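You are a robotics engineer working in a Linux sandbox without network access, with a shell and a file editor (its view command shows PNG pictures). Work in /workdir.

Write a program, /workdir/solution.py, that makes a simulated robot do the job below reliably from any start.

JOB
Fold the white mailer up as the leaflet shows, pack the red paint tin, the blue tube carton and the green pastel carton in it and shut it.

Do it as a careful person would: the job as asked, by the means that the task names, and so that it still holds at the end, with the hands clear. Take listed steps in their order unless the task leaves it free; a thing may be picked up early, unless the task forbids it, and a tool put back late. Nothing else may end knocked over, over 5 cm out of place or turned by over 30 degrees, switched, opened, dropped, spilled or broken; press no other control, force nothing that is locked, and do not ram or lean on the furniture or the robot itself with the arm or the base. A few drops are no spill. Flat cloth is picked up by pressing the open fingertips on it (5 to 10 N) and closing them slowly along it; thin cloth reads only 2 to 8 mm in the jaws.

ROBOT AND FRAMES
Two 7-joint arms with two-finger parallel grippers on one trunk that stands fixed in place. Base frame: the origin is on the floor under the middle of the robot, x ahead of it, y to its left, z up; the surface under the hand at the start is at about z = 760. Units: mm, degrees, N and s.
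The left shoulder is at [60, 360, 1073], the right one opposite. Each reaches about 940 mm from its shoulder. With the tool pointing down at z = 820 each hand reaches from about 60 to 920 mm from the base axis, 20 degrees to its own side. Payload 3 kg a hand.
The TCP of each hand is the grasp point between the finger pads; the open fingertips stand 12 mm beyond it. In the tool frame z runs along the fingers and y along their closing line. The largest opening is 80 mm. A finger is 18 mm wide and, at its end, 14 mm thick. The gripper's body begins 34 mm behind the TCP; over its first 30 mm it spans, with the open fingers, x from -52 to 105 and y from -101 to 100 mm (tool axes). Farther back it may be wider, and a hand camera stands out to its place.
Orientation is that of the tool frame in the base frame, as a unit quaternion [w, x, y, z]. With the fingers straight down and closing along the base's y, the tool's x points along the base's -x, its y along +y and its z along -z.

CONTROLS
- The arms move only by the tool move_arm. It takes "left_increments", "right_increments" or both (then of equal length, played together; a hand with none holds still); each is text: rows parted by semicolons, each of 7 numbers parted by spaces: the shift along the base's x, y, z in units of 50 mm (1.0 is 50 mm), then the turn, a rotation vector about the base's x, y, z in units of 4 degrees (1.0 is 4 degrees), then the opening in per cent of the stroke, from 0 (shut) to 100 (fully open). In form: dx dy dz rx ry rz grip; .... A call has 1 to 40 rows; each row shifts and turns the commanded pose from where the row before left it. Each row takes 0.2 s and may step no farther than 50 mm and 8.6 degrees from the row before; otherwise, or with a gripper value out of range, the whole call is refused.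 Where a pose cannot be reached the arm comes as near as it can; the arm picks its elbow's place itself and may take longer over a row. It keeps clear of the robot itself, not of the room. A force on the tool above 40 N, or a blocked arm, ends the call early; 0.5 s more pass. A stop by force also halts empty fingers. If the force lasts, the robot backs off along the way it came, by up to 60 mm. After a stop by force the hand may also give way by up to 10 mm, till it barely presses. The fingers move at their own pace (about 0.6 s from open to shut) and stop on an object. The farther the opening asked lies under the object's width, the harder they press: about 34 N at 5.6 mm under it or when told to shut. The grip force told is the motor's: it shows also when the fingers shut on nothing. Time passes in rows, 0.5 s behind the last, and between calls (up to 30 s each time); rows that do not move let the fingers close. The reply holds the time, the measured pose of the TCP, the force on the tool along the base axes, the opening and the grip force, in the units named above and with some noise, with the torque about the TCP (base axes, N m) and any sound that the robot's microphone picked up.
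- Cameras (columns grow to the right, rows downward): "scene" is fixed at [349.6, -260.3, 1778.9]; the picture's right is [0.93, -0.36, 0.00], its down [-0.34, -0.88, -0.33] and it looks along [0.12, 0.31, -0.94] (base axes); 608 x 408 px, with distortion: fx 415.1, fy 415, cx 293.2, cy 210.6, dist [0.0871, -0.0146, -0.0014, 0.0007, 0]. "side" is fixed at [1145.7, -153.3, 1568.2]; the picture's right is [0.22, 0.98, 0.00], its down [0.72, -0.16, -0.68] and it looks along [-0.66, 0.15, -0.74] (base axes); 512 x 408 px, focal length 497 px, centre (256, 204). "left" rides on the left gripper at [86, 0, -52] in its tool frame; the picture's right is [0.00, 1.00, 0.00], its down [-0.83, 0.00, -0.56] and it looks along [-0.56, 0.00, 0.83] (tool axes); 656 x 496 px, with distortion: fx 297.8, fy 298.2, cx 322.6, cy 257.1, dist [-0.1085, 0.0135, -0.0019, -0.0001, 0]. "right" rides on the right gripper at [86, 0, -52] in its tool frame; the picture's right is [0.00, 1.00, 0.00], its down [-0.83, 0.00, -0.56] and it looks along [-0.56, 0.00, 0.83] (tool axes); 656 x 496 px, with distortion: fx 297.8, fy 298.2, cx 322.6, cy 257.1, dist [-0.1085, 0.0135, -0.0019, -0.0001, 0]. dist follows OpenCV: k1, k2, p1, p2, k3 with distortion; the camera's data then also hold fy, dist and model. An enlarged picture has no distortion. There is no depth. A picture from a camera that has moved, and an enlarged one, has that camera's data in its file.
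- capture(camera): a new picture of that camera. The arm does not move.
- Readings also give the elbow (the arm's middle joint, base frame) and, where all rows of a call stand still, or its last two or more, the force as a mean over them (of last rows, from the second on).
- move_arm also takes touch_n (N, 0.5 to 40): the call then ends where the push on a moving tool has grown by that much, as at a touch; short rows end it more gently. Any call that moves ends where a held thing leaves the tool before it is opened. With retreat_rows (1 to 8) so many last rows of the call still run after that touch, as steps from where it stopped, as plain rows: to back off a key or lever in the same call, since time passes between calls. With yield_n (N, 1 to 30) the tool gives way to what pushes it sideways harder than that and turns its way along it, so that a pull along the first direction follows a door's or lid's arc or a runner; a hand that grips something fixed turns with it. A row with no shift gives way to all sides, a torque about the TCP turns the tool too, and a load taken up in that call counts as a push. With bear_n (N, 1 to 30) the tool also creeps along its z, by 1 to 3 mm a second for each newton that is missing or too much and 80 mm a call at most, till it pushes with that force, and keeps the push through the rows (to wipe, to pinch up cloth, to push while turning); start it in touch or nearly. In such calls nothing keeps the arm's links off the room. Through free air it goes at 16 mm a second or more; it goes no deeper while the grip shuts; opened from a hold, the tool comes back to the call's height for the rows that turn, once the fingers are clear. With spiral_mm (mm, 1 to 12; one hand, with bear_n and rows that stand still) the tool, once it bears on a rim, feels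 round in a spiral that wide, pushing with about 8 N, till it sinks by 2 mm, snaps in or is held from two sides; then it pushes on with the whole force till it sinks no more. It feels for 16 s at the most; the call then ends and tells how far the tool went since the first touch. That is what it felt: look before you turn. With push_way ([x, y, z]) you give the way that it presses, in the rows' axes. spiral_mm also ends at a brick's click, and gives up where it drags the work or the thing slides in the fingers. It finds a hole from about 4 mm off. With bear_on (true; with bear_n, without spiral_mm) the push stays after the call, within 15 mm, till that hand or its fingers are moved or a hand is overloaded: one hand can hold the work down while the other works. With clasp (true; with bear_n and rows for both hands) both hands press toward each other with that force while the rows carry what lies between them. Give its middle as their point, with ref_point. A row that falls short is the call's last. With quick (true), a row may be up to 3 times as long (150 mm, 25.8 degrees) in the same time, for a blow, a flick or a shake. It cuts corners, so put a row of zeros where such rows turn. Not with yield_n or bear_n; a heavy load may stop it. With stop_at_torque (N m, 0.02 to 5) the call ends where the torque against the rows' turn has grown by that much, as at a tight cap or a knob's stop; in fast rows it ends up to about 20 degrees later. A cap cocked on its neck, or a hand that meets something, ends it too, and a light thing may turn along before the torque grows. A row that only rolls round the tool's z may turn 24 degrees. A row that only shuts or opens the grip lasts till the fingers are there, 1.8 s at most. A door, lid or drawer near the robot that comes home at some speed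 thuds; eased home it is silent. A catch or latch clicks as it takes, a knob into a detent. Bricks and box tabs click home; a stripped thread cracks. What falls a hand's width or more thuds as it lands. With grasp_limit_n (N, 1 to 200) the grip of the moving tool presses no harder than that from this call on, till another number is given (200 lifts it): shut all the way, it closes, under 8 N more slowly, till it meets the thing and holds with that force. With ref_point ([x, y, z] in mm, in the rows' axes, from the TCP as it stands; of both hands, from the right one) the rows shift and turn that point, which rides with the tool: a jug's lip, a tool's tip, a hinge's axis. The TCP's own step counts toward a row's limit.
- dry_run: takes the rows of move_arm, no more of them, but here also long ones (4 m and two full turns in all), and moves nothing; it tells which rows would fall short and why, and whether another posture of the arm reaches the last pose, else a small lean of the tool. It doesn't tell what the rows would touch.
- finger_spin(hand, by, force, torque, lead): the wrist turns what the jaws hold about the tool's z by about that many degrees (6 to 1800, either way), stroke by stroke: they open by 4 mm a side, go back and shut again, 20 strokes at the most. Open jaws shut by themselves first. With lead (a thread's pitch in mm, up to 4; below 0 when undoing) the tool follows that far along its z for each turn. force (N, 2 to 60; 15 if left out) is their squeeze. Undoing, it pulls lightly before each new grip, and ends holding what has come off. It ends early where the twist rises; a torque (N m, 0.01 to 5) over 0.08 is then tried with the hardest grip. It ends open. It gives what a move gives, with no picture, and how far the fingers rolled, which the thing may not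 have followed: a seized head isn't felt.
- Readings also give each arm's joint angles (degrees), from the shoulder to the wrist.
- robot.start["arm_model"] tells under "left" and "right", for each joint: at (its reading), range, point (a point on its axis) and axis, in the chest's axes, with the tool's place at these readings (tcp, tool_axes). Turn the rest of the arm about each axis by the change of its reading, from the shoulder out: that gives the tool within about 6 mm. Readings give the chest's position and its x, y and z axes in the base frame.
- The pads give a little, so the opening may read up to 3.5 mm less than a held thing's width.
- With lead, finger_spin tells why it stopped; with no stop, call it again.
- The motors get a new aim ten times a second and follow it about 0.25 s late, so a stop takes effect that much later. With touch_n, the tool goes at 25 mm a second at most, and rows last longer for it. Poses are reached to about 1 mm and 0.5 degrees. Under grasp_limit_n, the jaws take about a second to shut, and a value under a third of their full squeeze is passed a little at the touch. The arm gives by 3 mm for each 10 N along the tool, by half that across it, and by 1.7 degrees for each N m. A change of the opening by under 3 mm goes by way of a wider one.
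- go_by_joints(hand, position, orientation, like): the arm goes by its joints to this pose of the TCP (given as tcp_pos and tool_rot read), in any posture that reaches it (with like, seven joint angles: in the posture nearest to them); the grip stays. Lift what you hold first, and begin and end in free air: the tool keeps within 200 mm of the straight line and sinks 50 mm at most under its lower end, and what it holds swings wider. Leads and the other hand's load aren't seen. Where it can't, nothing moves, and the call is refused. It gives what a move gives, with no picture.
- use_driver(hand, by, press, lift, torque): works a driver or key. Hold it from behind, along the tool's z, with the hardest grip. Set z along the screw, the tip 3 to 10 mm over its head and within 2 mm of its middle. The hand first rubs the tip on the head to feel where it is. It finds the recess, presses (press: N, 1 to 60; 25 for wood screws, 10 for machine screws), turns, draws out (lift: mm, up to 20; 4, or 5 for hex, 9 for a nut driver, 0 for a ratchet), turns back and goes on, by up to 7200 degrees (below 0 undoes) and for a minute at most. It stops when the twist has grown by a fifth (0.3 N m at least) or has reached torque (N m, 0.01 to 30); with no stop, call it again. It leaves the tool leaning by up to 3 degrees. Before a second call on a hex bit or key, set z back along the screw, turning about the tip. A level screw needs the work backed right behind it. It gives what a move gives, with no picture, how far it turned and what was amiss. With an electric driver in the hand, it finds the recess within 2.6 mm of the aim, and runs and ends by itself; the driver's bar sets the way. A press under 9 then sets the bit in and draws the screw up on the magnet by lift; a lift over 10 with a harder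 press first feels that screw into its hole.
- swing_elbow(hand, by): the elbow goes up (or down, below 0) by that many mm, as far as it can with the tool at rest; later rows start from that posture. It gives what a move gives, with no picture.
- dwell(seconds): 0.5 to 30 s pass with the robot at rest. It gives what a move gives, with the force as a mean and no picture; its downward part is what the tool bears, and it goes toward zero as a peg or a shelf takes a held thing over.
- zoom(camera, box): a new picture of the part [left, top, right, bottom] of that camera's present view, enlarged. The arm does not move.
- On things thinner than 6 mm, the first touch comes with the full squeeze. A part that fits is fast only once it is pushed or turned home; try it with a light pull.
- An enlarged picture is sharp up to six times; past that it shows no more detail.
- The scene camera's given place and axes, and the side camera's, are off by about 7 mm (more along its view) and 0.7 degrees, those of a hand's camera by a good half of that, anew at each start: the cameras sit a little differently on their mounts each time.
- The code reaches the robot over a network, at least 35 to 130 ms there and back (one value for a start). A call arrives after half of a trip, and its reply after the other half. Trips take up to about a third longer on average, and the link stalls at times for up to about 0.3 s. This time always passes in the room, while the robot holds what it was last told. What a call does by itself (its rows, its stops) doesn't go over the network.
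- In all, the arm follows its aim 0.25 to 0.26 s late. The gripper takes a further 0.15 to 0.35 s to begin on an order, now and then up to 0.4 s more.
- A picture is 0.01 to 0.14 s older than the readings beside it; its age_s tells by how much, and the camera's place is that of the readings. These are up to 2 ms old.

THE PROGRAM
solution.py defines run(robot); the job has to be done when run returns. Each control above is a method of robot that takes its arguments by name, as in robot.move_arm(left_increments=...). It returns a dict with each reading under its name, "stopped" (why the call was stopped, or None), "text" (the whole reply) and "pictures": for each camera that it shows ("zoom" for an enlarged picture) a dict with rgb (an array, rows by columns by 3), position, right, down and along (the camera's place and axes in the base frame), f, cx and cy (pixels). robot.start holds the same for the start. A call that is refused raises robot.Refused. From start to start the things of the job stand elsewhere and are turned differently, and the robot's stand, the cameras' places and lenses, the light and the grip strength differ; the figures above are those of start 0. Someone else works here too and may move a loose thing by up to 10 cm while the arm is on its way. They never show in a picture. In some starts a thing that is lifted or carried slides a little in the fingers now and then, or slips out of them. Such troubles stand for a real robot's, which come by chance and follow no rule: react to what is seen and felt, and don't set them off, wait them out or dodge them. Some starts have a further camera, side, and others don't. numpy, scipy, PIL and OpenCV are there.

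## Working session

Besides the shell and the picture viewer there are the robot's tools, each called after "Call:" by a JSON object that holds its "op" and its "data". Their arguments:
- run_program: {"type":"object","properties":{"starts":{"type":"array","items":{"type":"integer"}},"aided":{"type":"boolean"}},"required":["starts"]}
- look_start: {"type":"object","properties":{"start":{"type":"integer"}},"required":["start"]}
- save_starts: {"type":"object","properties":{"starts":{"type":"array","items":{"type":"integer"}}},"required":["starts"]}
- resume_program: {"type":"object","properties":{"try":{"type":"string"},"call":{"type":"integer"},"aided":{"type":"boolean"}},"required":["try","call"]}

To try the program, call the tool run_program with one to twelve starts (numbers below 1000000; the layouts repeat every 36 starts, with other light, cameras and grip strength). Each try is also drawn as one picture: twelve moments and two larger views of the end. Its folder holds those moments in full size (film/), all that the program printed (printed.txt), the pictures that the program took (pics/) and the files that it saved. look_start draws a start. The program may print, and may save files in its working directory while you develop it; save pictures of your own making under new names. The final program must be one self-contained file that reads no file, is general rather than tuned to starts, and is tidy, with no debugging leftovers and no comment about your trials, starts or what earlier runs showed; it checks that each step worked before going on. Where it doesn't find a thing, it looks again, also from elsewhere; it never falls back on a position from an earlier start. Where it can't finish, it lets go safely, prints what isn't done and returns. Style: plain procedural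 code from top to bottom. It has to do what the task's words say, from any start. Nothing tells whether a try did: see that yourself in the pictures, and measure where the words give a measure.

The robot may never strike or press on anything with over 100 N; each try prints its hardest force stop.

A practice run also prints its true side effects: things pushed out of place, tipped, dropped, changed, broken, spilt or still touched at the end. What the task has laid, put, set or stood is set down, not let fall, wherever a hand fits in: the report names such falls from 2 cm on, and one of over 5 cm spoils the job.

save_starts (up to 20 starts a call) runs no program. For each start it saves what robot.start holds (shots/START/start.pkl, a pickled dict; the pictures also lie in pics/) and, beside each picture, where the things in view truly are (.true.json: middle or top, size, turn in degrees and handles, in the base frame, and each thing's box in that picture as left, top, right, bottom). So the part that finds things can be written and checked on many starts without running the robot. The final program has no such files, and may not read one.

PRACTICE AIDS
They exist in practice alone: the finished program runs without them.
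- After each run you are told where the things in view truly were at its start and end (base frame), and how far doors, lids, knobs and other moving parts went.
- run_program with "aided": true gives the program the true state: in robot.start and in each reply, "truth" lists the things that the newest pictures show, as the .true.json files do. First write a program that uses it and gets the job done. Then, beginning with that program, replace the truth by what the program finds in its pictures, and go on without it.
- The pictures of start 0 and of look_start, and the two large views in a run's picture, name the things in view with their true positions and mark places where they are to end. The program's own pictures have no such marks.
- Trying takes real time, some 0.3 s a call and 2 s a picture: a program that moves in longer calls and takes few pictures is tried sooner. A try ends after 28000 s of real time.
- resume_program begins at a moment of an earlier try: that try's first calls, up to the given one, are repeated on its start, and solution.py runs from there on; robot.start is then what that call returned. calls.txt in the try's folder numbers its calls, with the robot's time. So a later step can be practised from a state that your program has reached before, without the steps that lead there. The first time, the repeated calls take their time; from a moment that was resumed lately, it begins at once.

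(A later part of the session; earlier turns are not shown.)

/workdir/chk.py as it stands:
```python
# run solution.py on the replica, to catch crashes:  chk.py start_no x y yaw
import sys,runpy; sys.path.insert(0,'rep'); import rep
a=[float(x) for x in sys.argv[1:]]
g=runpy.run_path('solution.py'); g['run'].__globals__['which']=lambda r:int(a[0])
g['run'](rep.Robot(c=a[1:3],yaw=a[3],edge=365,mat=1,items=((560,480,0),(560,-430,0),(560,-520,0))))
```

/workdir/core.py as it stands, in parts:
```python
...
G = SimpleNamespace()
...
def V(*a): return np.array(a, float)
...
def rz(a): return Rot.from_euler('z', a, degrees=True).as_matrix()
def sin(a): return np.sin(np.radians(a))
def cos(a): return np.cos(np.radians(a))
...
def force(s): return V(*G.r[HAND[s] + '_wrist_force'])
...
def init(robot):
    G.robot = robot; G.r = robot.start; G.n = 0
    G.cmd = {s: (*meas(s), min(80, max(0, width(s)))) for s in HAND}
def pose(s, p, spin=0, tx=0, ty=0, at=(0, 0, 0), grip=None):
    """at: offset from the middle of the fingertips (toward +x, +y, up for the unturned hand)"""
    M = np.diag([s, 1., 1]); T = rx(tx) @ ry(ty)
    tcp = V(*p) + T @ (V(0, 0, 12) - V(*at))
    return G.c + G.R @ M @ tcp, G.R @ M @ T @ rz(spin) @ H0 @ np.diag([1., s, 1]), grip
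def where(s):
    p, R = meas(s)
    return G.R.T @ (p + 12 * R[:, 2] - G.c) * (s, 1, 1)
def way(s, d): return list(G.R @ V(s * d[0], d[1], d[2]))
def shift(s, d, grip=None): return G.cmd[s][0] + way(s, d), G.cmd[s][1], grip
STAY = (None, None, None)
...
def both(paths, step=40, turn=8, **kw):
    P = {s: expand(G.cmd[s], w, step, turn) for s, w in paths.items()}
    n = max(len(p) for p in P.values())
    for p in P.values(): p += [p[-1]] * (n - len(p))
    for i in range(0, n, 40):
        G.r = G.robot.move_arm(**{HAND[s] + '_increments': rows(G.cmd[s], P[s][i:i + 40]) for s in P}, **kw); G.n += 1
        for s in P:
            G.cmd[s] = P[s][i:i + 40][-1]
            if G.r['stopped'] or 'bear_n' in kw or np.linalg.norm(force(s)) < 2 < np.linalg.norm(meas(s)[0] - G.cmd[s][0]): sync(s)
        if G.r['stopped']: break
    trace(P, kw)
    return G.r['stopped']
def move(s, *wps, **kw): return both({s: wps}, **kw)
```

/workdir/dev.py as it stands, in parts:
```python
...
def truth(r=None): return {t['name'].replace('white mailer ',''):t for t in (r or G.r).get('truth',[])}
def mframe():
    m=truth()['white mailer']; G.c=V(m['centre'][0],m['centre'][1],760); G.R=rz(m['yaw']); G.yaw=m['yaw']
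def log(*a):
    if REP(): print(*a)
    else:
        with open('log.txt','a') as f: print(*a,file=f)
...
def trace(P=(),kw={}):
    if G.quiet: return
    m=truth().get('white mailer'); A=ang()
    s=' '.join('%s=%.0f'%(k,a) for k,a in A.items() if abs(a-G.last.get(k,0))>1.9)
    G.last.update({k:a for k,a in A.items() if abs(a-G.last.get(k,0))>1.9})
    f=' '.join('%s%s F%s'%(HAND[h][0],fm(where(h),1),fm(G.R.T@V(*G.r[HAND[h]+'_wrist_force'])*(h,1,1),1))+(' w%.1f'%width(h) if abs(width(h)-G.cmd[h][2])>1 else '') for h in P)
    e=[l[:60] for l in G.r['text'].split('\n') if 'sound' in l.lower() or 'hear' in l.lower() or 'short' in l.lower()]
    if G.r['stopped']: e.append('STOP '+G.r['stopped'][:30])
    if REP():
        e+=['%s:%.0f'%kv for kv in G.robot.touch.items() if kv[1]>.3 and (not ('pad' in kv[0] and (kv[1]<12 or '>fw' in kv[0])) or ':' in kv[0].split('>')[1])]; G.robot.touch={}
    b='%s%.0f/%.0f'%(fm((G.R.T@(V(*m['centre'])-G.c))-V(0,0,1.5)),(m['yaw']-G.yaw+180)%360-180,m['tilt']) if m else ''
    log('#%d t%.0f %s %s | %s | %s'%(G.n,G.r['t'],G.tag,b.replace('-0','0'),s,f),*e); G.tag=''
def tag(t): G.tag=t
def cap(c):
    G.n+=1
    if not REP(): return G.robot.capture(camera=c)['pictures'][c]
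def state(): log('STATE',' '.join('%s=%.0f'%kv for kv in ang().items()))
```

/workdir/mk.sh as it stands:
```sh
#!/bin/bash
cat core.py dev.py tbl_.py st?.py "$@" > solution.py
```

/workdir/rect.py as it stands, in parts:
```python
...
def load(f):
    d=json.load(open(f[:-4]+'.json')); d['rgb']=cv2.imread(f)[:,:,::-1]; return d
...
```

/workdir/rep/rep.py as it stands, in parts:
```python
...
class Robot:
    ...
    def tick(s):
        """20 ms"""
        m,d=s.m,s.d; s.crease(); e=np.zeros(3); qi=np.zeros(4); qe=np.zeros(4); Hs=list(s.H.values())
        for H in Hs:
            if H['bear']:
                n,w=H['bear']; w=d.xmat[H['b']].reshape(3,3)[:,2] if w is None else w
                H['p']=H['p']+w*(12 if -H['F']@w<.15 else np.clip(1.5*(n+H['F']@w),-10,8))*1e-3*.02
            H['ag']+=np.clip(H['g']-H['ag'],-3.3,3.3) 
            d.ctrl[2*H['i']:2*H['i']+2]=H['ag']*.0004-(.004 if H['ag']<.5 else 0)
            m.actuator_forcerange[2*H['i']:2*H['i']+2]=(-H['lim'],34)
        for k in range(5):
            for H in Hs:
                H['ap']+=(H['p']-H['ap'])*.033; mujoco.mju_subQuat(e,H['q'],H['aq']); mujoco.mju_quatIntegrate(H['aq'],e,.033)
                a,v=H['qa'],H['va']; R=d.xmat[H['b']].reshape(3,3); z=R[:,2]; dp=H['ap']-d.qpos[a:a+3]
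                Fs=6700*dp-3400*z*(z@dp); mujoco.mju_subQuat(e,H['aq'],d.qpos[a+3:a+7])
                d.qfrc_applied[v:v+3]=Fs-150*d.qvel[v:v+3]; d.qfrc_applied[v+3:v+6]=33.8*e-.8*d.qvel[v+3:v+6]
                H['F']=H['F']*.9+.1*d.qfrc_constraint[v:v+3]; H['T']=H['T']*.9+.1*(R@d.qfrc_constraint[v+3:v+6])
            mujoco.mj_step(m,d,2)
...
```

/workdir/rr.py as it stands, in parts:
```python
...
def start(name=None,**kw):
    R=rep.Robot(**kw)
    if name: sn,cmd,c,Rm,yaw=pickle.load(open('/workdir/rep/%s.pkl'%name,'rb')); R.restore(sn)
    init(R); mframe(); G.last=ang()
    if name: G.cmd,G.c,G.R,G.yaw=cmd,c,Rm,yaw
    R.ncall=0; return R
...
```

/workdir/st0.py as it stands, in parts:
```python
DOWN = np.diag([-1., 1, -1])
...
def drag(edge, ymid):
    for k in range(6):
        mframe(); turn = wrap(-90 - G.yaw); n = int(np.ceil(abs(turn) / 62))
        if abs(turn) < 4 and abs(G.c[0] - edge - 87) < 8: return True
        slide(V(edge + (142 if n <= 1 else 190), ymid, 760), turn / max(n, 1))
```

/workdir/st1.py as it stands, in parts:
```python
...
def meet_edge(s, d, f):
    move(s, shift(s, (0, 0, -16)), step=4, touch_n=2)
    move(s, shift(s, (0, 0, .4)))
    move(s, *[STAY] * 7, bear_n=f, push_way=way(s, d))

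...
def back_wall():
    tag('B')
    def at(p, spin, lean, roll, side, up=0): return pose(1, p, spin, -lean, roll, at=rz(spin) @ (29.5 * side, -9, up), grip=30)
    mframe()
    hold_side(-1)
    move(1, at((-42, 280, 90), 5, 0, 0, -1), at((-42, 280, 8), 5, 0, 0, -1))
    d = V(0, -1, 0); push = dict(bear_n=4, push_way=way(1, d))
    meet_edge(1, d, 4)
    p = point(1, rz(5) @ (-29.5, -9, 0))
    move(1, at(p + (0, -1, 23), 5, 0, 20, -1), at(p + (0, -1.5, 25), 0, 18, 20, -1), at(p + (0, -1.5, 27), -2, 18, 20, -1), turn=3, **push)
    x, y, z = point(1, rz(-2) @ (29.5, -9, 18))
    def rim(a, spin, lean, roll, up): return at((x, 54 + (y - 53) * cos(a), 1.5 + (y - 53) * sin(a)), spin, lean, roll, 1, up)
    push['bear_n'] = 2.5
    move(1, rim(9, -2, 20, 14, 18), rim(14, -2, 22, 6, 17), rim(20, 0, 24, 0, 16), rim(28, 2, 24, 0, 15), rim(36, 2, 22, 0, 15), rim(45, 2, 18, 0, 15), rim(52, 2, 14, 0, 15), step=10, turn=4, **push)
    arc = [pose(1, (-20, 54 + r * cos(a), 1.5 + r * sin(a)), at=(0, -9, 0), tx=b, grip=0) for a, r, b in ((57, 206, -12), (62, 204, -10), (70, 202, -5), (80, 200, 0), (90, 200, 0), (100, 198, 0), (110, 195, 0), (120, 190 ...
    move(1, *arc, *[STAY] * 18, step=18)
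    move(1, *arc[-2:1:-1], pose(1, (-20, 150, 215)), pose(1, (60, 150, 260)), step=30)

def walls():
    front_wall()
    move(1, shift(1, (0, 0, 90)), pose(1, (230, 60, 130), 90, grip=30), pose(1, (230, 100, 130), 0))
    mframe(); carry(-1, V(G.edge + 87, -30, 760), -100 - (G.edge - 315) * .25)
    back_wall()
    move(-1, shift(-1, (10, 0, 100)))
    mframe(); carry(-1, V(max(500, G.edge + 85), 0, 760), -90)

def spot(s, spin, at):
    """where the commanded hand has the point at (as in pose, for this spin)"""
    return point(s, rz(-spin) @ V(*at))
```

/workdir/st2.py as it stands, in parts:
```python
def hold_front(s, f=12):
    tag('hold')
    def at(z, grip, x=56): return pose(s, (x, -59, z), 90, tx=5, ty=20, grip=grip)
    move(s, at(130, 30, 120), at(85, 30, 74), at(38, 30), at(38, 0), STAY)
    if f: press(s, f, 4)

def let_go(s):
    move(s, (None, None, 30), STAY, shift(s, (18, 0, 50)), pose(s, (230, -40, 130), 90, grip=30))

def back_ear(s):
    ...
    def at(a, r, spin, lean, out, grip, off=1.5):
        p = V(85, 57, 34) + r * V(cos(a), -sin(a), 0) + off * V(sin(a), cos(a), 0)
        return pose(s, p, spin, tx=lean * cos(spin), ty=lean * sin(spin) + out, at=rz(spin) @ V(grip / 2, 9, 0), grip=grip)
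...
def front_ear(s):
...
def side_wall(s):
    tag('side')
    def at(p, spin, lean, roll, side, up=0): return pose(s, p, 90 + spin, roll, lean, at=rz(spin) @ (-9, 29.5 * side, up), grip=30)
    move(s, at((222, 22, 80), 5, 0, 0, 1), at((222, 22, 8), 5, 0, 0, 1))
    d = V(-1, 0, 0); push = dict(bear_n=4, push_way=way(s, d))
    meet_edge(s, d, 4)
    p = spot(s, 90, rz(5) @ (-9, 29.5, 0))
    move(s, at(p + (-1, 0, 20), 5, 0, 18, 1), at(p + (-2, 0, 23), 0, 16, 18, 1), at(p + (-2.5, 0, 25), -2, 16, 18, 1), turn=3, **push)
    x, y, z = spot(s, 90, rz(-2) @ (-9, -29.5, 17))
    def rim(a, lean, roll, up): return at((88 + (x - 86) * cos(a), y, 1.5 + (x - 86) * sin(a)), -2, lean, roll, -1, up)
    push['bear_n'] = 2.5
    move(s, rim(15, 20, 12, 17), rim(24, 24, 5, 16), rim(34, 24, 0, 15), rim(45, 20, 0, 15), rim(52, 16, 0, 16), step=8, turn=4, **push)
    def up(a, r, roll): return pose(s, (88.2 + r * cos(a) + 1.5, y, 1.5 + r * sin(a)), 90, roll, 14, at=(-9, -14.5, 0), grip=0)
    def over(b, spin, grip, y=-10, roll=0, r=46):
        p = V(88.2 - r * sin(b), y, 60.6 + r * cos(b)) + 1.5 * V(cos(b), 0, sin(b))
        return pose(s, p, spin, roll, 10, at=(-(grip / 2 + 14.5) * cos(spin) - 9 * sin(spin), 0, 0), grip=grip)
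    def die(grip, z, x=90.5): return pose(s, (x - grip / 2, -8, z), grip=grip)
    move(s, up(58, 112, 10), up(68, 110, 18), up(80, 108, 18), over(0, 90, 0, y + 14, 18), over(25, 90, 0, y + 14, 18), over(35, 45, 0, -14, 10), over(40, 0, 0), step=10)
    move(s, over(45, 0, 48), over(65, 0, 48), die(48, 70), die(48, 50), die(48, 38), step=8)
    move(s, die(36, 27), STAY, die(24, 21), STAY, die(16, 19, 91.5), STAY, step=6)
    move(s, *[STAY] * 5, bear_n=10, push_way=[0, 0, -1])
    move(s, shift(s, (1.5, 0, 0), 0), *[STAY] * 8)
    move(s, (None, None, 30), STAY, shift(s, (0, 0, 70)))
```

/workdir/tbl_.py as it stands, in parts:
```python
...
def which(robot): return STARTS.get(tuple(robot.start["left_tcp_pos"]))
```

View /workdir/v/o.png

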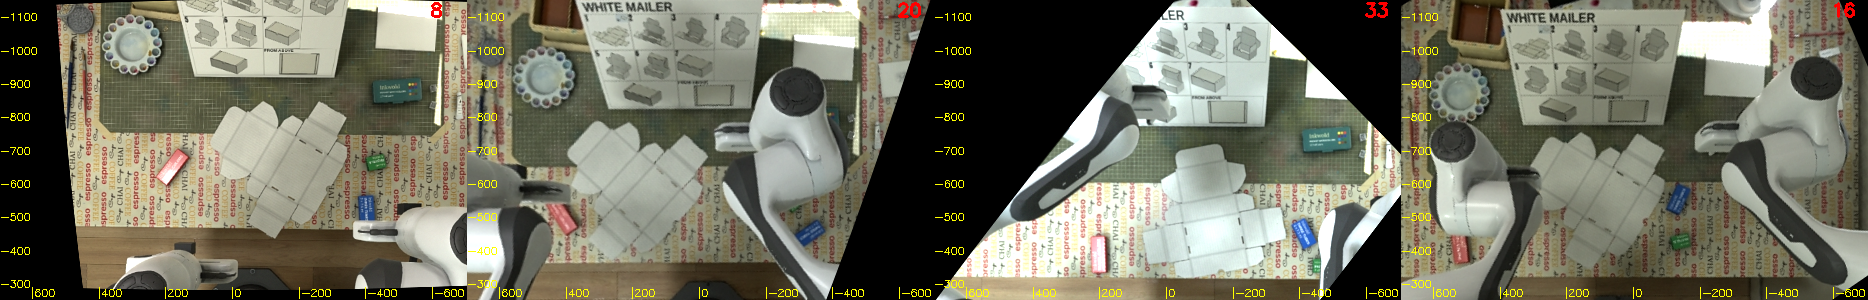

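```bash
cd /workdir; cat > st3.py <<'E'
ITEMS = {'red paint tin': (110, 44, 18), 'blue tube carton': (82, 42, 17), 'green pastel carton': (52, 40, 17)}
def find_item(name):
    t = truth().get(name)
    if t: G.items[name] = (V(*t['centre'][:2], 760), t['yaw'])
    return G.items[name]
def above(p, yaw, z, grip=None): return V(p[0], p[1], 772 + z), rz(yaw) @ DOWN, grip
def half_turn(a): return (a + 90) % 180 - 90
def pick(s, name, tips):
    p, yaw = find_item(name); yaw = half_turn(yaw)
    move(s, above(p, yaw, 130, 80))
    move(s, above(p, yaw, tips), step=25)
    move(s, (None, None, 0), STAY, STAY)
    move(s, above(p, yaw, 90), step=25)
def park(name, spot):
    s = -1 if spot[1] > 0 else 1; tag('park')
    pick(s, name, 5)
    move(s, above(spot, 0, 90), above(spot, 0, 6), step=25)
    move(s, (None, None, 70), STAY, above(spot, 0, 130))
    G.items[name] = (spot, 0)
def clear_room():
    mid = G.c + G.R @ V(0, 55, 0)
    def free(p, reach): return abs(p[1]) > 365 + reach and np.linalg.norm(p - mid) > 250 + reach and abs(p[1] - mid[1]) > 240 + reach
    for name in sorted(ITEMS, key=lambda n: -abs(G.items[n][0][1])):
        p, yaw = G.items[name]; length, wide, _ = ITEMS[name]
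        if free(p, (length * abs(sin(yaw)) + wide * abs(cos(yaw))) / 2): continue
        spots = [V(G.edge + x, np.sign(p[1] - mid[1]) * y, 760) for x in range(80, 240, 30) for y in range(400, 620, 20)]
        spots = [q for q in spots if free(q, 25) and all(np.linalg.norm(q - G.items[n][0]) > 115 for n in ITEMS if n != name)]
        park(name, min(spots, key=lambda q: np.linalg.norm(q - p) + abs(q[1])))
def body():
    move(1, pose(1, (230, 120, 260)), pose(1, (260, 30, 130), 90))
    mframe(); hold_front(-1); back_ear(1); front_ear(1); let_go(-1)
    mframe(); hold_front(1); back_ear(-1); front_ear(-1); state(); cap('scene')
    mframe(); side_wall(-1); state(); let_go(1); cap('scene')
    mframe(); hold_front(-1); side_wall(1); state(); let_go(-1); cap('scene')
E
cat > e8.py <<'E'
EDGE={1:315,3:415,12:372,13:465,27:424,0:365,8:465,20:365}
def run(robot):
    init(robot); k=which(robot); G.edge=EDGE[k%36]; G.items={}
    for n in ITEMS:
        if n in truth(): find_item(n)
        else: G.items[n]={0:(V(587,-187,760),-100),13:(V(707,-358,760),-3)}[k]
    mframe(); G.quiet=True; clear_room(); G.quiet=False; drag(G.edge,0); mframe(); walls(); state(); body()
E
./mk.sh e8.py; python3 chk.py 0 513 66 -82 | tail -2 | cut -c1-200; python3 - <<'E'
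import pickle
L=pickle.load(open('/workdir/layouts.pkl','rb'))
for k in (0,13,8): print([(n[:3],t and t['centre']) for n,t in L[k].items() if n!='edge'])
E
```

```text
STATE bw=83 fw=85 lbe=89 lfe=89 liw=81 llw=-0 low=87 lwt=67 lid=-0 rbe=90 rfe=90 riw=91 rlw=-0 row=89 rwt=88 tf=-0
#79 t211  (-20 2 0)-7/0 | lbe=84 lfe=86 liw=54 low=48 lwt=45 | l(229.6 -40.1 129.7) F(0.0 0.0 0.0)
[('whi', [513.0, 66.0, 762.0]), ('red', [487.0, 376.0, 769.0]), ('blu', [555.0, -341.0, 768.0]), ('gre', [587.0, -187.0, 768.0])]
[('whi', [730.0, -18.0, 763.0]), ('red', [555.0, 280.0, 769.0]), ('blu', [652.0, -274.0, 768.0]), ('gre', [707.0, -358.0, 768.0])]
[('whi', [648.0, -182.0, 763.0]), ('red', [651.0, 191.0, 769.0]), ('blu', [531.0, -389.0, 768.0]), ('gre', [672.0, -416.0, 768.0])]
```

```bash
cd /workdir; python3 - <<'E'
s=open('dev.py').read()
s=s.replace("    m=truth()['white mailer']; G.c=","    m=truth().get('white mailer')\n    if not m: return log('no mailer in truth')\n    G.c=")
s=s.replace("e=[l[:60] for l in G.r['text'].split('\\n') if 'sound' in l.lower() or 'hear' in l.lower() or 'short' in l.lower()]","e=[l[:70] for l in G.r['text'].split('\\n') if any(w in l.lower() for w in ('sound','hear','short','reach','click'))]")
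s=s.replace("    if G.quiet: return\n","    if G.quiet and not G.r['stopped'] and 'reach' not in G.r['text']: return\n")
open('dev.py','w').write(s)
E
./mk.sh e8.py; python3 -c "import ast;ast.parse(open('/workdir/solution.py').read())"
```

```text
(no output)
```

Call:
{"op": "run_program", "data": {"starts": [0,13], "aided": true}}

```text
start 0: the program ran to its end; ended at 260 s after 103 calls; force stops 1, the hardest at 40 N; side effects: none; picture: runs/023_start0/film.png
truly, at the start (base frame, mm): white mailer middle [513.0, 66.0, 762.0], turned -82.0 degrees; red paint tin middle [487.0, 376.0, 769.0], turned -70.0 degrees; white mailer inside top [517.0, 67.0, 764.0], turned -82.0 degrees; blue tube carton middle [555.0, -341.0, 768.0], turned -64.0 degrees; green pastel carton middle [587.0, -187.0, 768.0], turned -100.0 degrees; white mailer right inner wall middle [539.0, -115.0, 763.0], turned to -0.0 degrees (shut 90.0, open 0.0); white mailer right wall top middle [535.0, -83.0, 763.0], turned to -0.0 degrees (shut 90.0, open 0.0); white mailer left inner wall middle [487.0, 247.0, 762.0], turned to -0.0 degrees (shut 90.0, open 0.0); white mailer left wall top middle [492.0, 216.0, 762.0], turned to -0.0 degrees (shut 90.0, open 0.0); white mailer left back ear middle [579.0, 185.0, 763.0], turned to 0.0 degrees (shut 90.0, open 0.0); white mailer left outer wall middle [497.0, 183.0, 762.0], turned to -0.0 degrees (shut 90.0, open 0.0); white mailer right outer wall middle [530.0, -51.0, 763.0], turned to -0.0 degrees (shut 90.0, open 0.0); white mailer right back ear middle [610.0, -30.0, 763.0], turned to -0.0 degrees (shut 90.0, open 0.0); white mailer right front ear middle [447.0, -53.0, 762.0], turned to -0.0 degrees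 (shut 90.0, open 0.0); white mailer left lid wing middle [664.0, 187.0, 764.0], turned to 0.0 degrees (shut 90.0, open 0.0); white mailer left front ear middle [417.0, 162.0, 762.0], turned to 0.0 degrees (shut 90.0, open 0.0)
truly, at the end (base frame, mm): white mailer middle [444.0, -24.0, 762.0], turned -113.0 degrees; red paint tin middle [475.0, 399.0, 769.0], turned 0.0 degrees; white mailer inside top [447.0, -26.0, 763.0], turned -113.0 degrees; blue tube carton middle [567.0, -400.0, 768.0], turned 0.0 degrees; green pastel carton middle [447.0, -401.0, 768.0], turned 180.0 degrees; white mailer right front ear middle [376.0, -96.0, 792.0], turned to 70.3 degrees (shut 90.0, open 0.0); white mailer right outer wall middle [398.0, -133.0, 762.0], turned to 0.3 degrees (shut 90.0, open 0.0); white mailer right wall top middle [385.0, -163.0, 762.0], turned to -0.2 degrees (shut 90.0, open 0.0); white mailer front wall middle [391.0, -2.0, 791.0], turned to 84.5 degrees (shut 90.0, open 0.0); white mailer right inner wall middle [372.0, -193.0, 762.0], turned to -0.1 degrees (shut 90.0, open 0.0); white mailer right back ear middle [477.0, -156.0, 762.0], turned to 0.2 degrees (shut 90.0, open 0.0); white mailer left wall top middle [477.0, 54.0, 821.0], turned to 75.6 degrees (shut 90.0, open 0.0); white mailer back wall middle [521.0, -57.0, 762.0], turned to 0.5 degrees (shut 90.0, open 0.0); white mailer left front ear middle [446.0, 67.0, 792.0], turned to 89.4 degrees (shut 90.0, open 0.0); white mailer left outer wall middle [478.0, 57.0, 791.0], turned to 89.6 degrees (shut 90.0, open 0.0); white mailer left inner wall middle [475.0, 51.0, 793.0], turned to 103.5 degrees (shut 90.0, open 0.0)
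truly, parts that move: white mailer right inner wall turns from 90 (shut) to 0 (open) degrees: -0 at the start, -0.1 to 3.1 on the way, -0.1 at the end; white mailer right wall top turns from 90 (shut) to 0 (open) degrees: -0 at the start, -0.2 to 2.8 on the way, -0.2 at the end; white mailer left inner wall turns from 90 (shut) to 0 (open) degrees: -0 at the start, -0 to 109.1 on the way, 103.5 at the end; white mailer left wall top turns from 90 (shut) to 0 (open) degrees: -0 at the start, -0.6 to 94.4 on the way, 75.6 at the end; white mailer left back ear turns from 90 (shut) to 0 (open) degrees: 0 at the start, 0 to 0.9 on the way, 0.8 at the end; white mailer left outer wall turns from 90 (shut) to 0 (open) degrees: -0 at the start, -0.8 to 91 on the way, 89.6 at the end; white mailer right outer wall turns from 90 (shut) to 0 (open) degrees: -0 at the start, -0.7 to 0.4 on the way, 0.3 at the end; white mailer right back ear turns from 90 (shut) to 0 (open) degrees: -0 at the start, -0 to 0.2 on the way, 0.2 at the end

start 13: the program crashed; ended at 175 s after 65 calls; force stops 0; side effects: gift mailer flap is still touched; gift mailer left inner is still touched; picture: runs/023_start13/film.png
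truly, at the start (base frame, mm): white mailer middle [730.0, -18.0, 763.0], turned 100.0 degrees; red paint tin middle [555.0, 280.0, 769.0], turned -167.0 degrees; white mailer inside top [726.0, -19.0, 765.0], turned 100.0 degrees; blue tube carton middle [652.0, -274.0, 768.0], turned 170.0 degrees; green pastel carton middle [707.0, -358.0, 768.0], turned -3.0 degrees; white mailer left lid wing middle [583.0, -144.0, 762.0], turned to -0.0 degrees (shut 90.0, open 0.0); white mailer right lid wing middle [550.0, 51.0, 762.0], turned to -0.0 degrees (shut 90.0, open 0.0); white mailer left inner wall middle [761.0, -199.0, 764.0], turned to -0.0 degrees (shut 90.0, open 0.0); white mailer left back ear middle [668.0, -139.0, 763.0], turned to 0.0 degrees (shut 90.0, open 0.0); white mailer right back ear middle [631.0, 75.0, 762.0], turned to -0.0 degrees (shut 90.0, open 0.0); empty half pan middle [845.0, -485.0, 767.0], turned -108.0 degrees; white mailer left wall top middle [756.0, -167.0, 763.0], turned to -0.0 degrees (shut 90.0, open 0.0); white mailer lid middle [567.0, -46.0, 762.0], turned to 0.2 degrees (shut 90.0, open 0.0); white mailer tuck flap middle [490.0, -60.0, 762.0], turned to 0.0 degrees (shut 90.0, open 0.0); watercolour set lid middle [885.0, -375.0, 779.0], turned to -0.0 degrees (shut 0.0, open 184.0); white mailer left outer wall middle [750.0, -134.0, 763.0], turned to 0.0 degrees (shut 90.0, open 0.0)
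truly, at the end (base frame, mm): white mailer middle [552.0, -28.0, 762.0], turned -138.0 degrees; red paint tin middle [545.0, 400.0, 769.0], turned -179.0 degrees; white mailer inside top [555.0, -31.0, 763.0], turned -138.0 degrees; blue tube carton middle [575.0, -401.0, 768.0], turned 180.0 degrees; green pastel carton middle [710.0, -331.0, 768.0], turned -9.0 degrees; white mailer left inner wall middle [688.0, 95.0, 761.0], turned to 0.7 degrees (shut 90.0, open 0.0); white mailer left wall top middle [664.0, 73.0, 761.0], turned to -0.6 degrees (shut 90.0, open 0.0); white mailer tuck flap middle [555.0, -31.0, 944.0], turned to 2.2 degrees (shut 90.0, open 0.0); white mailer left outer wall middle [640.0, 51.0, 762.0], turned to 0.0 degrees (shut 90.0, open 0.0); white mailer left front ear middle [593.0, 90.0, 789.0], turned to -0.7 degrees (shut 90.0, open 0.0); white mailer left back ear middle [666.0, 8.0, 789.0], turned to 1.2 degrees (shut 90.0, open 0.0); white mailer lid middle [572.0, -50.0, 870.0], turned to 10.1 degrees (shut 90.0, open 0.0); white mailer left lid wing middle [645.0, 17.0, 870.0], turned to 1.2 degrees (shut 90.0, open 0.0); white mailer right lid wing middle [499.0, -116.0, 870.0], turned to -0.0 degrees (shut 90.0, open 0.0); white mailer back wall middle [586.0, -65.0, 791.0], turned to 97.9 degrees (shut 90.0, open 0.0); white mailer front wall middle [512.0, 17.0, 790.0], turned to 77.6 degrees (shut 90.0, open 0.0)
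truly, parts that move: white mailer left lid wing turns from 90 (shut) to 0 (open) degrees: -0 at the start, -0 to 2.8 on the way, 1.2 at the end; white mailer right lid wing turns from 90 (shut) to 0 (open) degrees: -0 at the start, -0.4 to 0.9 on the way, -0 at the end; white mailer left inner wall turns from 90 (shut) to 0 (open) degrees: -0 at the start, -0 to 2 on the way, 0.7 at the end; white mailer left back ear turns from 90 (shut) to 0 (open) degrees: 0 at the start, 0 to 2.2 on the way, 1.2 at the end; white mailer right back ear turns from 90 (shut) to 0 (open) degrees: -0 at the start, -0 to 1.2 on the way, 1.1 at the end; white mailer left wall top turns from 90 (shut) to 0 (open) degrees: -0 at the start, -0.6 to 1.1 on the way, -0.6 at the end; white mailer lid turns from 90 (shut) to 0 (open) degrees: 0.2 at the start, -0.6 to 12.7 on the way, 10.1 at the end; white mailer tuck flap turns from 90 (shut) to 0 (open) degrees: 0 at the start, -0.8 to 4 on the way, 2.2 at the end
Traceback (most recent call last):
  File "solution.py", line 294, in run
    mframe(); G.quiet=True; clear_room(); G.quiet=False; drag(G.edge,0); mframe(); walls(); state(); body()
                                                                                   ~~~~~^^
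  File "solution.py", line 189, in walls
    back_wall()
    ~~~~~~~~~^^
  File "solution.py", line 182, in back_wall
    move(1, *arc, *[STAY] * 18, step=18)
    ~~~~^^^^^^^^^^^^^^^^^^^^^^^^^^^^^^^^
  File "solution.py", line 61, in move
    def move(s, *wps, **kw): return both({s: wps}, **kw)
                                    ~~~~^^^^^^^^^^^^^^^^
  File "solution.py", line 54, in both
    G.r = G.robot.move_arm(**{HAND[s] + '_increments': rows(G.cmd[s], P[s][i:i + 40]) for s in P}, **kw); G.n += 1
          ~~~~~~~~~~~~~~~~^^^^^^^^^^^^^^^^^^^^^^^^^^^^^^^^^^^^^^^^^^^^^^^^^^^^^^^^^^^^^^^^^^^^^^^^^^^^^^
Refused: row 1 steps farther than a row can; nothing moved
```

```bash
cd /workdir; ./lg 2 150 | sed 's/ (0 0 0)0\/0//; s/ |  |/ |/'
```

```text
== /workdir/runs/023_start0
#23 t51 park (50 -52 0)-5/0 | r(233.9 -95.9 111.6) F(0.2 0.7 0.3) l(120.7 -43.6 111.5) F(-0.1 1.3 0.9)
#28 t59  (6 -12 0)-2/0 | r(188.3 -27.3 110.2) F(-0.1 -0.3 -0.7) l(173.4 -6.7 109.7) F(-0.3 0.3 -0.9)
#29 t65 F | r(77.4 26.4 9.4) F(0.2 -0.3 0.2) l(51.2 -128.8 -13.6) F(0.1 0.1 -0.3)
#30 t67  (0 1 0)0/0 | r(77.7 26.5 3.1) F(3.8 -5.7 21.5)
#31 t69  (0 2 0)0/0 | l(51.5 -116.3 -14.1) F(2.6 -4.0 0.2)
#32 t72  (-1 4 0)-1/0 | fw=37 | l(51.5 -103.9 22.8) F(1.7 -1.7 -2.7)
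#33 t78  (-1 4 0)-1/0 | fw=138 lfe=-7 rfe=-7 | l(48.5 -31.5 24.5) F(-0.4 -6.9 3.3)
#34 t80  (-1 4 0)-1/0 | fw=78 lfe=-1 rfe=-1 | l(50.7 -102.8 89.4) F(-0.2 -1.0 -0.7)
#35 t86  (-1 4 0)-1/0 | r(230.7 98.4 127.5) F(0.2 -0.3 -1.3)
#36 t91 carry (1 1 0)0/0 | fw=83 | l(40.5 -57.5 37.3) F(-0.1 0.7 1.6) w2.5
#37 t95  (1 -2 0)0/0 | fw=78 | l(39.2 -58.3 100.5) F(0.5 -0.4 0.5)
#38 t97 B | l(169.3 -8.4 11.0) F(0.0 0.1 0.6)
#39 t99  | l(169.7 -8.2 5.0) F(-1.4 -6.0 18.5)
#40 t101  | r(-12.8 291.2 9.1) F(-0.0 -0.2 0.8)
#41 t102  | r(-13.6 290.9 2.4) F(-0.5 -0.9 0.7) STOP stopped in row 3 (right hand):
#42 t104  | r(-13.2 291.4 2.4) F(-0.0 -0.2 0.0)
#43 t106  | r(-13.3 285.3 2.4) F(-0.3 1.3 1.0)
#44 t109  (0 -3 0)-1/1 | r(-9.5 277.3 17.6) F(6.3 9.1 -0.1)
#45 t114  (-1 -4 0)-1/0 | r(-9.2 186.7 153.1) F(0.1 0.0 -0.4)
#46 t118  (-1 -4 0)-1/0 | r(-20.3 -2.7 184.8) F(0.5 -0.4 -0.4) right hand out of reach, approached as far as the arm can: row 16 (row
#47 t119  (-1 -4 0)-1/0 | r(-20.2 -2.5 184.7) F(-0.1 -1.0 0.4) right hand out of reach, approached as far as the arm can: row 1 (row 
#48 t120  (-1 -4 0)-1/0 | l(180.1 -9.0 96.6) F(0.4 -0.5 0.4)
#49 t121 carry | l(134.5 -24.3 97.3) F(2.3 -1.0 1.1) w39.4 left hand out of reach, approached as far as the arm can: row 2 (row 2
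#50 t125  (28 -53 0)-23/0 | l(114.1 10.7 133.9) F(5.8 1.2 -0.1) STOP stopped in row 16 (right hand)
STATE bw=0 fw=78 lbe=1 lfe=-1 liw=1 llw=0 low=-1 lwt=-0 rbe=0 rfe=-1 row=0
#51 t130  (28 -53 0)-23/0 | r(259.2 31.2 129.7) F(0.1 0.2 -0.1)
#52 t133 hold (0 -2 0)0/0 | fw=85 | l(55.5 -58.9 37.4) F(-0.7 -0.2 0.0) w2.8
#53 t135  (0 -2 0)0/0 | l(55.6 -58.8 37.4) F(-0.1 -2.3 10.3) w2.8
#54 t138 be (0 -2 0)0/0 | r(125.8 34.0 30.0) F(-0.2 0.3 -0.5)
#55 t140  (-1 -1 0)0/0 | r(89.4 7.7 32.2) F(0.5 0.0 0.6) w52.1 right hand out of reach, approached as far as the arm can: row 11 (row
#56 t142  (-1 -1 0)0/0 | r(88.8 7.9 32.2) F(-1.1 0.5 0.4) w36.2 right hand out of reach, approached as far as the arm can: row 1 (row 
#57 t144  (-1 -1 0)0/0 | r(98.3 -3.3 92.1) F(-0.2 -0.1 -0.6)
#58 t146 fe (0 -1 0)0/0 | r(125.6 -82.2 21.0) F(-0.3 -0.6 -0.2)
#59 t150  (0 -1 0)0/0 | rfe=134 | r(75.8 -23.3 20.3) F(0.4 0.7 0.2) STOP stopped in row 19 (left hand):
#60 t152  (0 -1 0)0/0 | rfe=73 | r(110.8 -38.0 21.0) F(0.3 0.0 -0.2)
#61 t153  (0 -1 0)0/0 | rfe=70 | r(133.5 -47.9 101.1) F(-0.1 -0.0 0.4)
#62 t157  (-1 -1 0)0/0 | fw=78 | l(227.4 -41.5 127.2) F(0.3 -0.4 0.0)
#63 t162 hold (0 -2 0)0/0 | fw=85 | r(56.8 -59.9 38.4) F(-1.2 -0.6 0.9) w2.8
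#64 t163  (0 -2 0)0/0 | r(56.9 -60.0 38.3) F(0.5 -2.4 15.4) w2.8
#65 t166 be (0 -2 0)0/0 | l(130.7 32.8 29.8) F(-0.2 -0.3 0.9)
#66 t171  (0 -2 0)0/0 | l(48.0 26.0 36.9) F(-0.3 0.4 0.8) left hand out of reach, approached as far as the arm can: row 21 (row 
#67 t173  (0 -2 0)0/0 | l(70.7 15.0 36.1) F(-0.7 0.2 -0.5)
#68 t175  (0 -2 0)0/0 | l(79.2 3.0 95.8) F(-0.9 -0.6 -0.4)
#69 t177 fe (0 -2 0)0/0 | l(130.0 -81.5 20.3) F(0.9 -0.9 -0.5)
#70 t183  (0 -2 0)0/0 | lfe=149 | l(67.0 -29.1 21.2) F(0.3 0.3 -0.4)
#71 t184  (0 -2 0)0/0 | lfe=81 | l(110.1 -38.5 21.5) F(0.6 0.4 0.9)
#72 t186  (0 -2 0)0/0 | l(131.7 -48.8 100.4) F(0.2 -0.2 -0.6)
STATE bw=-0 fw=85 lfe=81 liw=1 low=0 lwt=-0 rbe=0 rfe=70 riw=0 row=0 rwt=0
#74 t189 side | l(234.2 -8.8 7.0) F(-0.3 0.6 -0.1)
#75 t191  | l(233.2 -8.3 0.4) F(-0.2 -0.6 1.3) STOP stopped in row 4 (left hand): 
#76 t191  | l(233.1 -8.1 0.5) F(0.5 0.7 -0.1)
#77 t193  | l(224.8 -7.4 0.8) F(3.3 0.3 -0.5)
#78 t197  (1 0 0)0/0 | liw=7 low=4 lwt=7 | l(216.8 -6.7 14.8) F(3.5 0.6 1.2)
#79 t200  (1 0 0)0/0 | liw=10 low=33 lwt=10 | l(187.4 -11.4 81.4) F(2.1 0.4 0.3)
#80 t206  (1 2 0)-1/0 | lfe=98 liw=12 low=91 lwt=26 | l(73.8 -10.8 94.5) F(1.1 -1.3 1.8)
#81 t210  (1 1 0)0/0 | lfe=90 liw=27 lwt=94 | l(66.1 -7.6 38.6) F(-0.4 -1.1 2.9)
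#82 t213  (1 1 0)0/0 | liw=85 low=89 lwt=82 | l(80.6 -7.7 23.3) F(-5.3 -6.1 11.1) w18.0
#83 t215  (1 1 0)0/0 | l(80.8 -7.7 23.3) F(-4.4 -1.8 9.8) w17.6
#84 t217  (1 1 0)0/0 | liw=109 lwt=71 | l(84.7 -7.0 23.5) F(1.0 -3.3 13.6) w9.1
#85 t220  | liw=105 lwt=74 | l(85.4 -8.6 90.5) F(0.7 0.1 0.6)
STATE fw=85 lbe=1 lfe=90 liw=105 low=90 lwt=74 rbe=0 rfe=70 riw=0 row=0 rwt=0
#86 t222  | r(230.6 -38.4 129.2) F(-0.9 -0.7 0.6)
#88 t227 hold (0 -2 0)0/0 | l(55.0 -59.7 37.2) F(-1.2 -0.5 1.3) w2.7
#89 t229  (0 -2 0)0/0 | l(54.9 -59.4 37.1) F(-1.5 -1.2 10.2) w2.7
#90 t230 side (0 -2 0)0/0 | r(234.4 -5.5 8.3) F(-0.1 0.8 0.2)
#91 t232  (0 -2 0)0/0 | r(234.5 -6.0 0.5) F(-0.1 -0.1 0.0) STOP stopped in row 4 (right hand):
#92 t233  (0 -2 0)0/0 | r(234.5 -5.8 0.5) F(0.1 0.0 0.0)
#93 t234  (-1 -1 0)0/0 | r(227.3 -6.5 0.9) F(-0.2 0.4 0.2)
#94 t238  (-3 -1 0)0/0 | riw=3 rwt=3 | r(218.4 -6.4 14.2) F(10.4 1.5 0.4)
#95 t241  (-2 -1 0)0/0 | riw=-0 rwt=-0 | r(174.1 -11.0 83.0) F(-0.7 0.8 -0.6)
#96 t248  (-1 0 0)0/0 | r(81.7 -16.4 94.8) F(0.4 1.5 0.2) right hand out of reach, approached as far as the arm can: row 19 (row
#97 t249  (-1 0 0)0/0 | r(82.5 -16.0 93.6) F(0.4 -0.2 0.0) right hand out of reach, approached as far as the arm can: row 1 (row 
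#98 t250  (-1 0 0)0/0 | r(83.9 -15.8 89.4) F(-0.6 0.4 0.0) w35.7 right hand out of reach, approached as far as the arm can: row 1 (row 
#99 t252  (-1 0 0)0/0 | r(83.9 -15.4 75.5) F(0.2 -0.8 -0.2)
#100 t255  (-1 0 0)0/0 | r(85.8 -15.6 75.6) F(-0.3 0.5 -0.7)
#101 t256  (-1 -1 0)0/0 | r(86.6 -14.5 97.9) F(0.1 1.2 -1.0) right hand out of reach, approached as far as the arm can: row 3 (row 
STATE fw=85 lbe=1 lfe=89 liw=104 low=90 lwt=76 rbe=0 rfe=70 riw=-0 row=0 rwt=-0
#102 t260  (-2 -1 0)0/0 | l(231.2 -41.4 127.9) F(0.8 -0.4 0.2)
== /workdir/runs/023_start13
#4 t8 park (0 0 2)0/1 | r(-331.5 80.7 90.1) F(-0.1 0.7 0.0) STOP stopped in row 4 (right hand):
#24 t54 park (69 11 2)46/0 | r(-124.0 52.6 113.5) F(-1.0 0.4 1.0) l(-195.7 178.5 111.9) F(-0.2 0.2 0.1)
#30 t73  (56 32 2)43/1 | r(-164.1 132.3 112.8) F(-0.3 -0.3 -0.2) l(-126.8 -23.8 110.6) F(0.1 0.9 0.4)
#35 t88  (61 10 0)20/0 | r(-3.9 211.4 113.0) F(0.2 -0.9 -0.4) l(-2.4 -121.2 112.7) F(0.2 0.8 -0.2)
#41 t106  (34 12 0)55/0 | r(-58.7 186.4 112.3) F(-0.1 -0.4 -0.1) l(20.5 -157.5 111.8) F(0.6 0.4 0.3)
#46 t116  (6 -2 0)4/0 | r(187.6 11.9 110.7) F(-0.5 0.2 0.3) l(172.3 -26.8 110.5) F(1.0 0.9 -0.5)
#47 t121 F | r(77.6 25.8 9.7) F(-0.2 -0.6 0.0) l(50.9 -130.3 -15.9) F(0.2 -0.0 0.6)
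#48 t123  (0 0 -1)0/0 | r(77.1 26.3 3.0) F(5.4 -8.1 21.3)
#49 t125  (-1 2 -1)0/0 | l(51.7 -116.1 -16.5) F(0.9 -4.3 0.5)
#50 t128  (-1 4 -1)-1/0 | fw=36 | l(51.2 -104.4 20.3) F(1.3 -4.6 -1.1)
#51 t134  (-1 4 -1)-1/0 | fw=137 lfe=-5 rfe=-5 | l(48.2 -29.9 26.6) F(-0.6 -5.5 3.6)
#52 t137  (-1 4 -1)-1/0 | fw=78 lfe=-1 rfe=-1 | l(50.2 -102.9 89.9) F(0.4 0.2 0.1)
#53 t143  (-1 3 0)-1/0 | r(230.9 98.4 125.9) F(0.4 0.9 1.0)
#54 t147 carry (0 -1 0)0/0 | fw=84 | l(40.0 -58.8 38.2) F(0.0 0.6 -0.1) w2.7
#55 t152  (-1 1 0)0/0 | fw=78 | l(39.5 -56.7 100.3) F(-0.1 -0.6 -2.0)
#56 t154 B | l(169.4 -5.5 10.1) F(0.8 -0.2 -0.4)
#57 t156  (-1 1 0)0/0 | l(169.8 -5.3 5.2) F(-3.7 -6.9 19.3)
#58 t159  (-1 1 0)0/0 | r(-13.8 292.0 8.1) F(0.1 -0.1 -0.2)
#59 t160  (-1 1 0)0/0 | r(-12.8 292.2 2.4) F(-0.2 -0.4 1.0) STOP stopped in row 3 (right hand):
#60 t161  (-1 1 0)0/0 | r(-12.8 292.3 2.7) F(0.3 -0.1 -0.7)
#61 t163  (-1 1 0)0/0 | r(-13.3 281.8 2.9) F(0.7 1.9 0.2)
#62 t166  (-1 -2 0)-1/0 | bw=4 lid=5 | r(-12.0 272.5 18.4) F(2.7 6.8 0.5)
#63 t171  (-1 -1 2)-1/0 | bw=36 lid=13 tf=4 | r(-8.3 208.9 150.0) F(1.2 1.0 -1.2)
           ~~~~~~~~~~~~^^
Refused: row 1 steps farther than a row can; nothing moved
```

```bash
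cd /workdir
python3 - <<'E'
s=open('core.py').read()
s=s.replace("""        for s in P:
            G.cmd[s] = P[s][i:i + 40][-1]
            if G.r['stopped'] or""","""        stop = G.r['stopped'] or 'out of reach' in G.r['text'] and 'out of reach'
        for s in P:
            G.cmd[s] = P[s][i:i + 40][-1]
            if stop or""").replace("if G.r['stopped']: break","if stop: break").replace("return G.r['stopped']","return stop")
open('core.py','w').write(s)
s=open('dev.py').read()
s=s.replace("e=[l[:70] for l","e=[l[-170:] for l").replace("e.append('STOP '+G.r['stopped'][:30])","e.append('STOP '+('touch' if 'touch_n' in kw else G.r['stopped'][10:200]))")
open('dev.py','w').write(s)
s=open('st1.py').read()
s=s.replace("""    move(s, shift(s, (0, 0, .4)))
    move(s, *[STAY] * 7, bear_n=f, push_way=way(s, d))""","""    for k in range(5):
        before = where(s)
        move(s, *[shift(s, (0, 0, .3 * (k == 0)))] * 5, bear_n=f, push_way=way(s, d))
        if -force(s) @ way(s, d) > .55 * f and (where(s) - before) @ d < 1.5: return True""")
s=s.replace("pose(1, (-20, 54 + r * cos(a), 1.5 + r * sin(a)), at=(0, -9, 0), tx=b, grip=0)","pose(1, (x, 54 + r * cos(a), 1.5 + r * sin(a)), at=(14.5, -9, 0), tx=b, ty=min(25, a - 55), grip=0)")
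s=s.replace("pose(1, (-20, 150, 215)), pose(1, (60, 150, 260))","pose(1, (x, 150, 220), ty=15), pose(1, (120, 130, 260))")
s=s.replace("at((-42, 280, 90), 5, 0, 0, -1), at((-42, 280, 8), 5, 0, 0, -1)","at((-42, 278, 90), 5, 0, 0, -1), at((-42, 278, 8), 5, 0, 0, -1)")
open('st1.py','w').write(s)
s=open('st2.py').read()
s=s.replace("(222, 22, 80)","(220, 22, 80)").replace("(222, 22, 8)","(220, 22, 8)")
s=s.replace("def at(z, grip, x=56): return pose(s, (x, -59, z), 90, tx=5, ty=20, grip=grip)","def at(z, grip, x=50): return pose(s, (x, -59, z), 90, tx=5, ty=28, grip=grip)").replace("at(85, 30, 74)","at(85, 30, 75)").replace("shift(s, (18, 0, 50))","shift(s, (26, 0, 50))")
open('st2.py','w').write(s)
s=open('st3.py').read()
s=s.replace("move(s, above(p, yaw, 90), step=25)","return not move(s, above(p, yaw, 35), step=25)").replace("""    pick(s, name, 5)
    move(s, above(spot, 0, 90), above(spot, 0, 6), step=25)""","""    while not pick(s, name, 5) or move(s, above(spot, 0, 35), above(spot, 0, 6), step=25): pass""")
open('st3.py','w').write(s)
E
./mk.sh e8.py; python3 chk.py 0 513 66 -82 | grep -E "STATE|>" | sed 's/ F([^)]*)//g' | cut -c1-170 | grep -vE "[0-9] [lr]:pad[NP]>(floor|row|liw):[0-9]+$" | tail -32
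```

```text
#9 t25  (0 1 0)0/0 | fw=40 | l(50.2 -104.5 24.1) r:padN>floor:16
#10 t31  (0 2 0)-1/0 | fw=143 lfe=-3 rfe=-3 | l(50.0 -30.1 23.0) r:padN>floor:15 w:near>x:12
#11 t34  (0 2 0)-1/0 | fw=83 lfe=-0 rfe=-0 | l(50.0 -103.7 88.3) r:padN>floor:19 w:near>x:9
#21 t61  (-1 -2 0)-1/0 | bw=4 lid=5 tf=2 | r(-12.6 272.0 17.4) r:finN>tf:5
#22 t66  (0 -3 0)-1/0 | bw=43 lid=12 tf=5 | r(-9.5 186.2 150.7) r:finN>tf:4 r:finP>tf:3
#23 t74  (0 -4 0)-1/0 | bw=140 lbe=-2 lid=6 rbe=-2 tf=1 | r(7.3 -84.7 111.1) r:finP>tf:2
STATE bw=79 fw=83 lbe=-0 lfe=-0 liw=0 llw=-0 low=0 lwt=-0 lid=-0 rbe=-0 rfe=-0 riw=0 rlw=-0 row=0 rwt=-0 tf=-0
#36 t112  (1 -1 0)0/0 | rfe=152 | r(66.4 -28.9 21.1) r:finP>rfe:6
#37 t113  (1 -2 0)0/0 | rfe=86 | r(110.7 -38.5 21.0) r:finP>rfe:2
#47 t141  (-1 -2 0)0/0 | lfe=152 | l(66.4 -28.7 21.0) l:finN>lfe:5
#48 t142  (-1 -2 0)0/0 | lfe=86 | l(110.7 -38.2 21.0) l:finN>lfe:2
STATE bw=79 fw=85 lbe=84 lfe=86 liw=0 llw=-0 low=0 lwt=-0 lid=-0 rbe=84 rfe=86 riw=0 rlw=-0 row=0 rwt=-0 tf=-0
#59 t168  (0 0 0)0/0 | bw=82 liw=90 lwt=82 | l(83.0 -8.0 19.9) l:padfP>low:15
#60 t170  (0 0 0)0/0 | liw=86 lwt=87 | l(82.9 -8.0 16.6) l:body>lwt:9
#61 t172  (1 0 0)0/0 | liw=94 | l(84.8 -7.8 16.5) w9.2 l:padfP>low:38 l:body>lwt:9 l:padfN>liw:34
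#62 t174  (0 0 0)0/0 | lwt=85 | l(84.8 -8.0 83.2) l:padfP>low:34 l:body>lwt:9 l:padfN>liw:34
STATE bw=82 fw=85 lbe=90 lfe=90 liw=95 llw=-0 low=89 lwt=85 lid=-0 rbe=84 rfe=86 riw=0 rlw=-0 row=0 rwt=-0 tf=-0
#75 t204  (1 -2 0)0/0 | riw=80 | r(82.9 -8.0 20.8) r:padfN>row:19
#76 t206  (1 -2 0)0/0 |  | r(83.2 -8.0 16.1) r:body>rwt:7
#77 t208  (0 -2 0)0/0 | riw=90 | r(85.4 -7.8 16.1) w9.2 r:padfN>row:39 r:body>rwt:21 r:padfP>riw:32
#78 t210  (1 -2 0)0/0 |  | r(84.8 -8.0 82.4) r:padfN>row:36 r:body>rwt:11 r:padfP>riw:32
STATE bw=83 fw=85 lbe=89 lfe=89 liw=75 llw=-0 low=86 lwt=66 lid=-0 rbe=90 rfe=90 riw=89 rlw=-0 row=89 rwt=90 tf=-0
```

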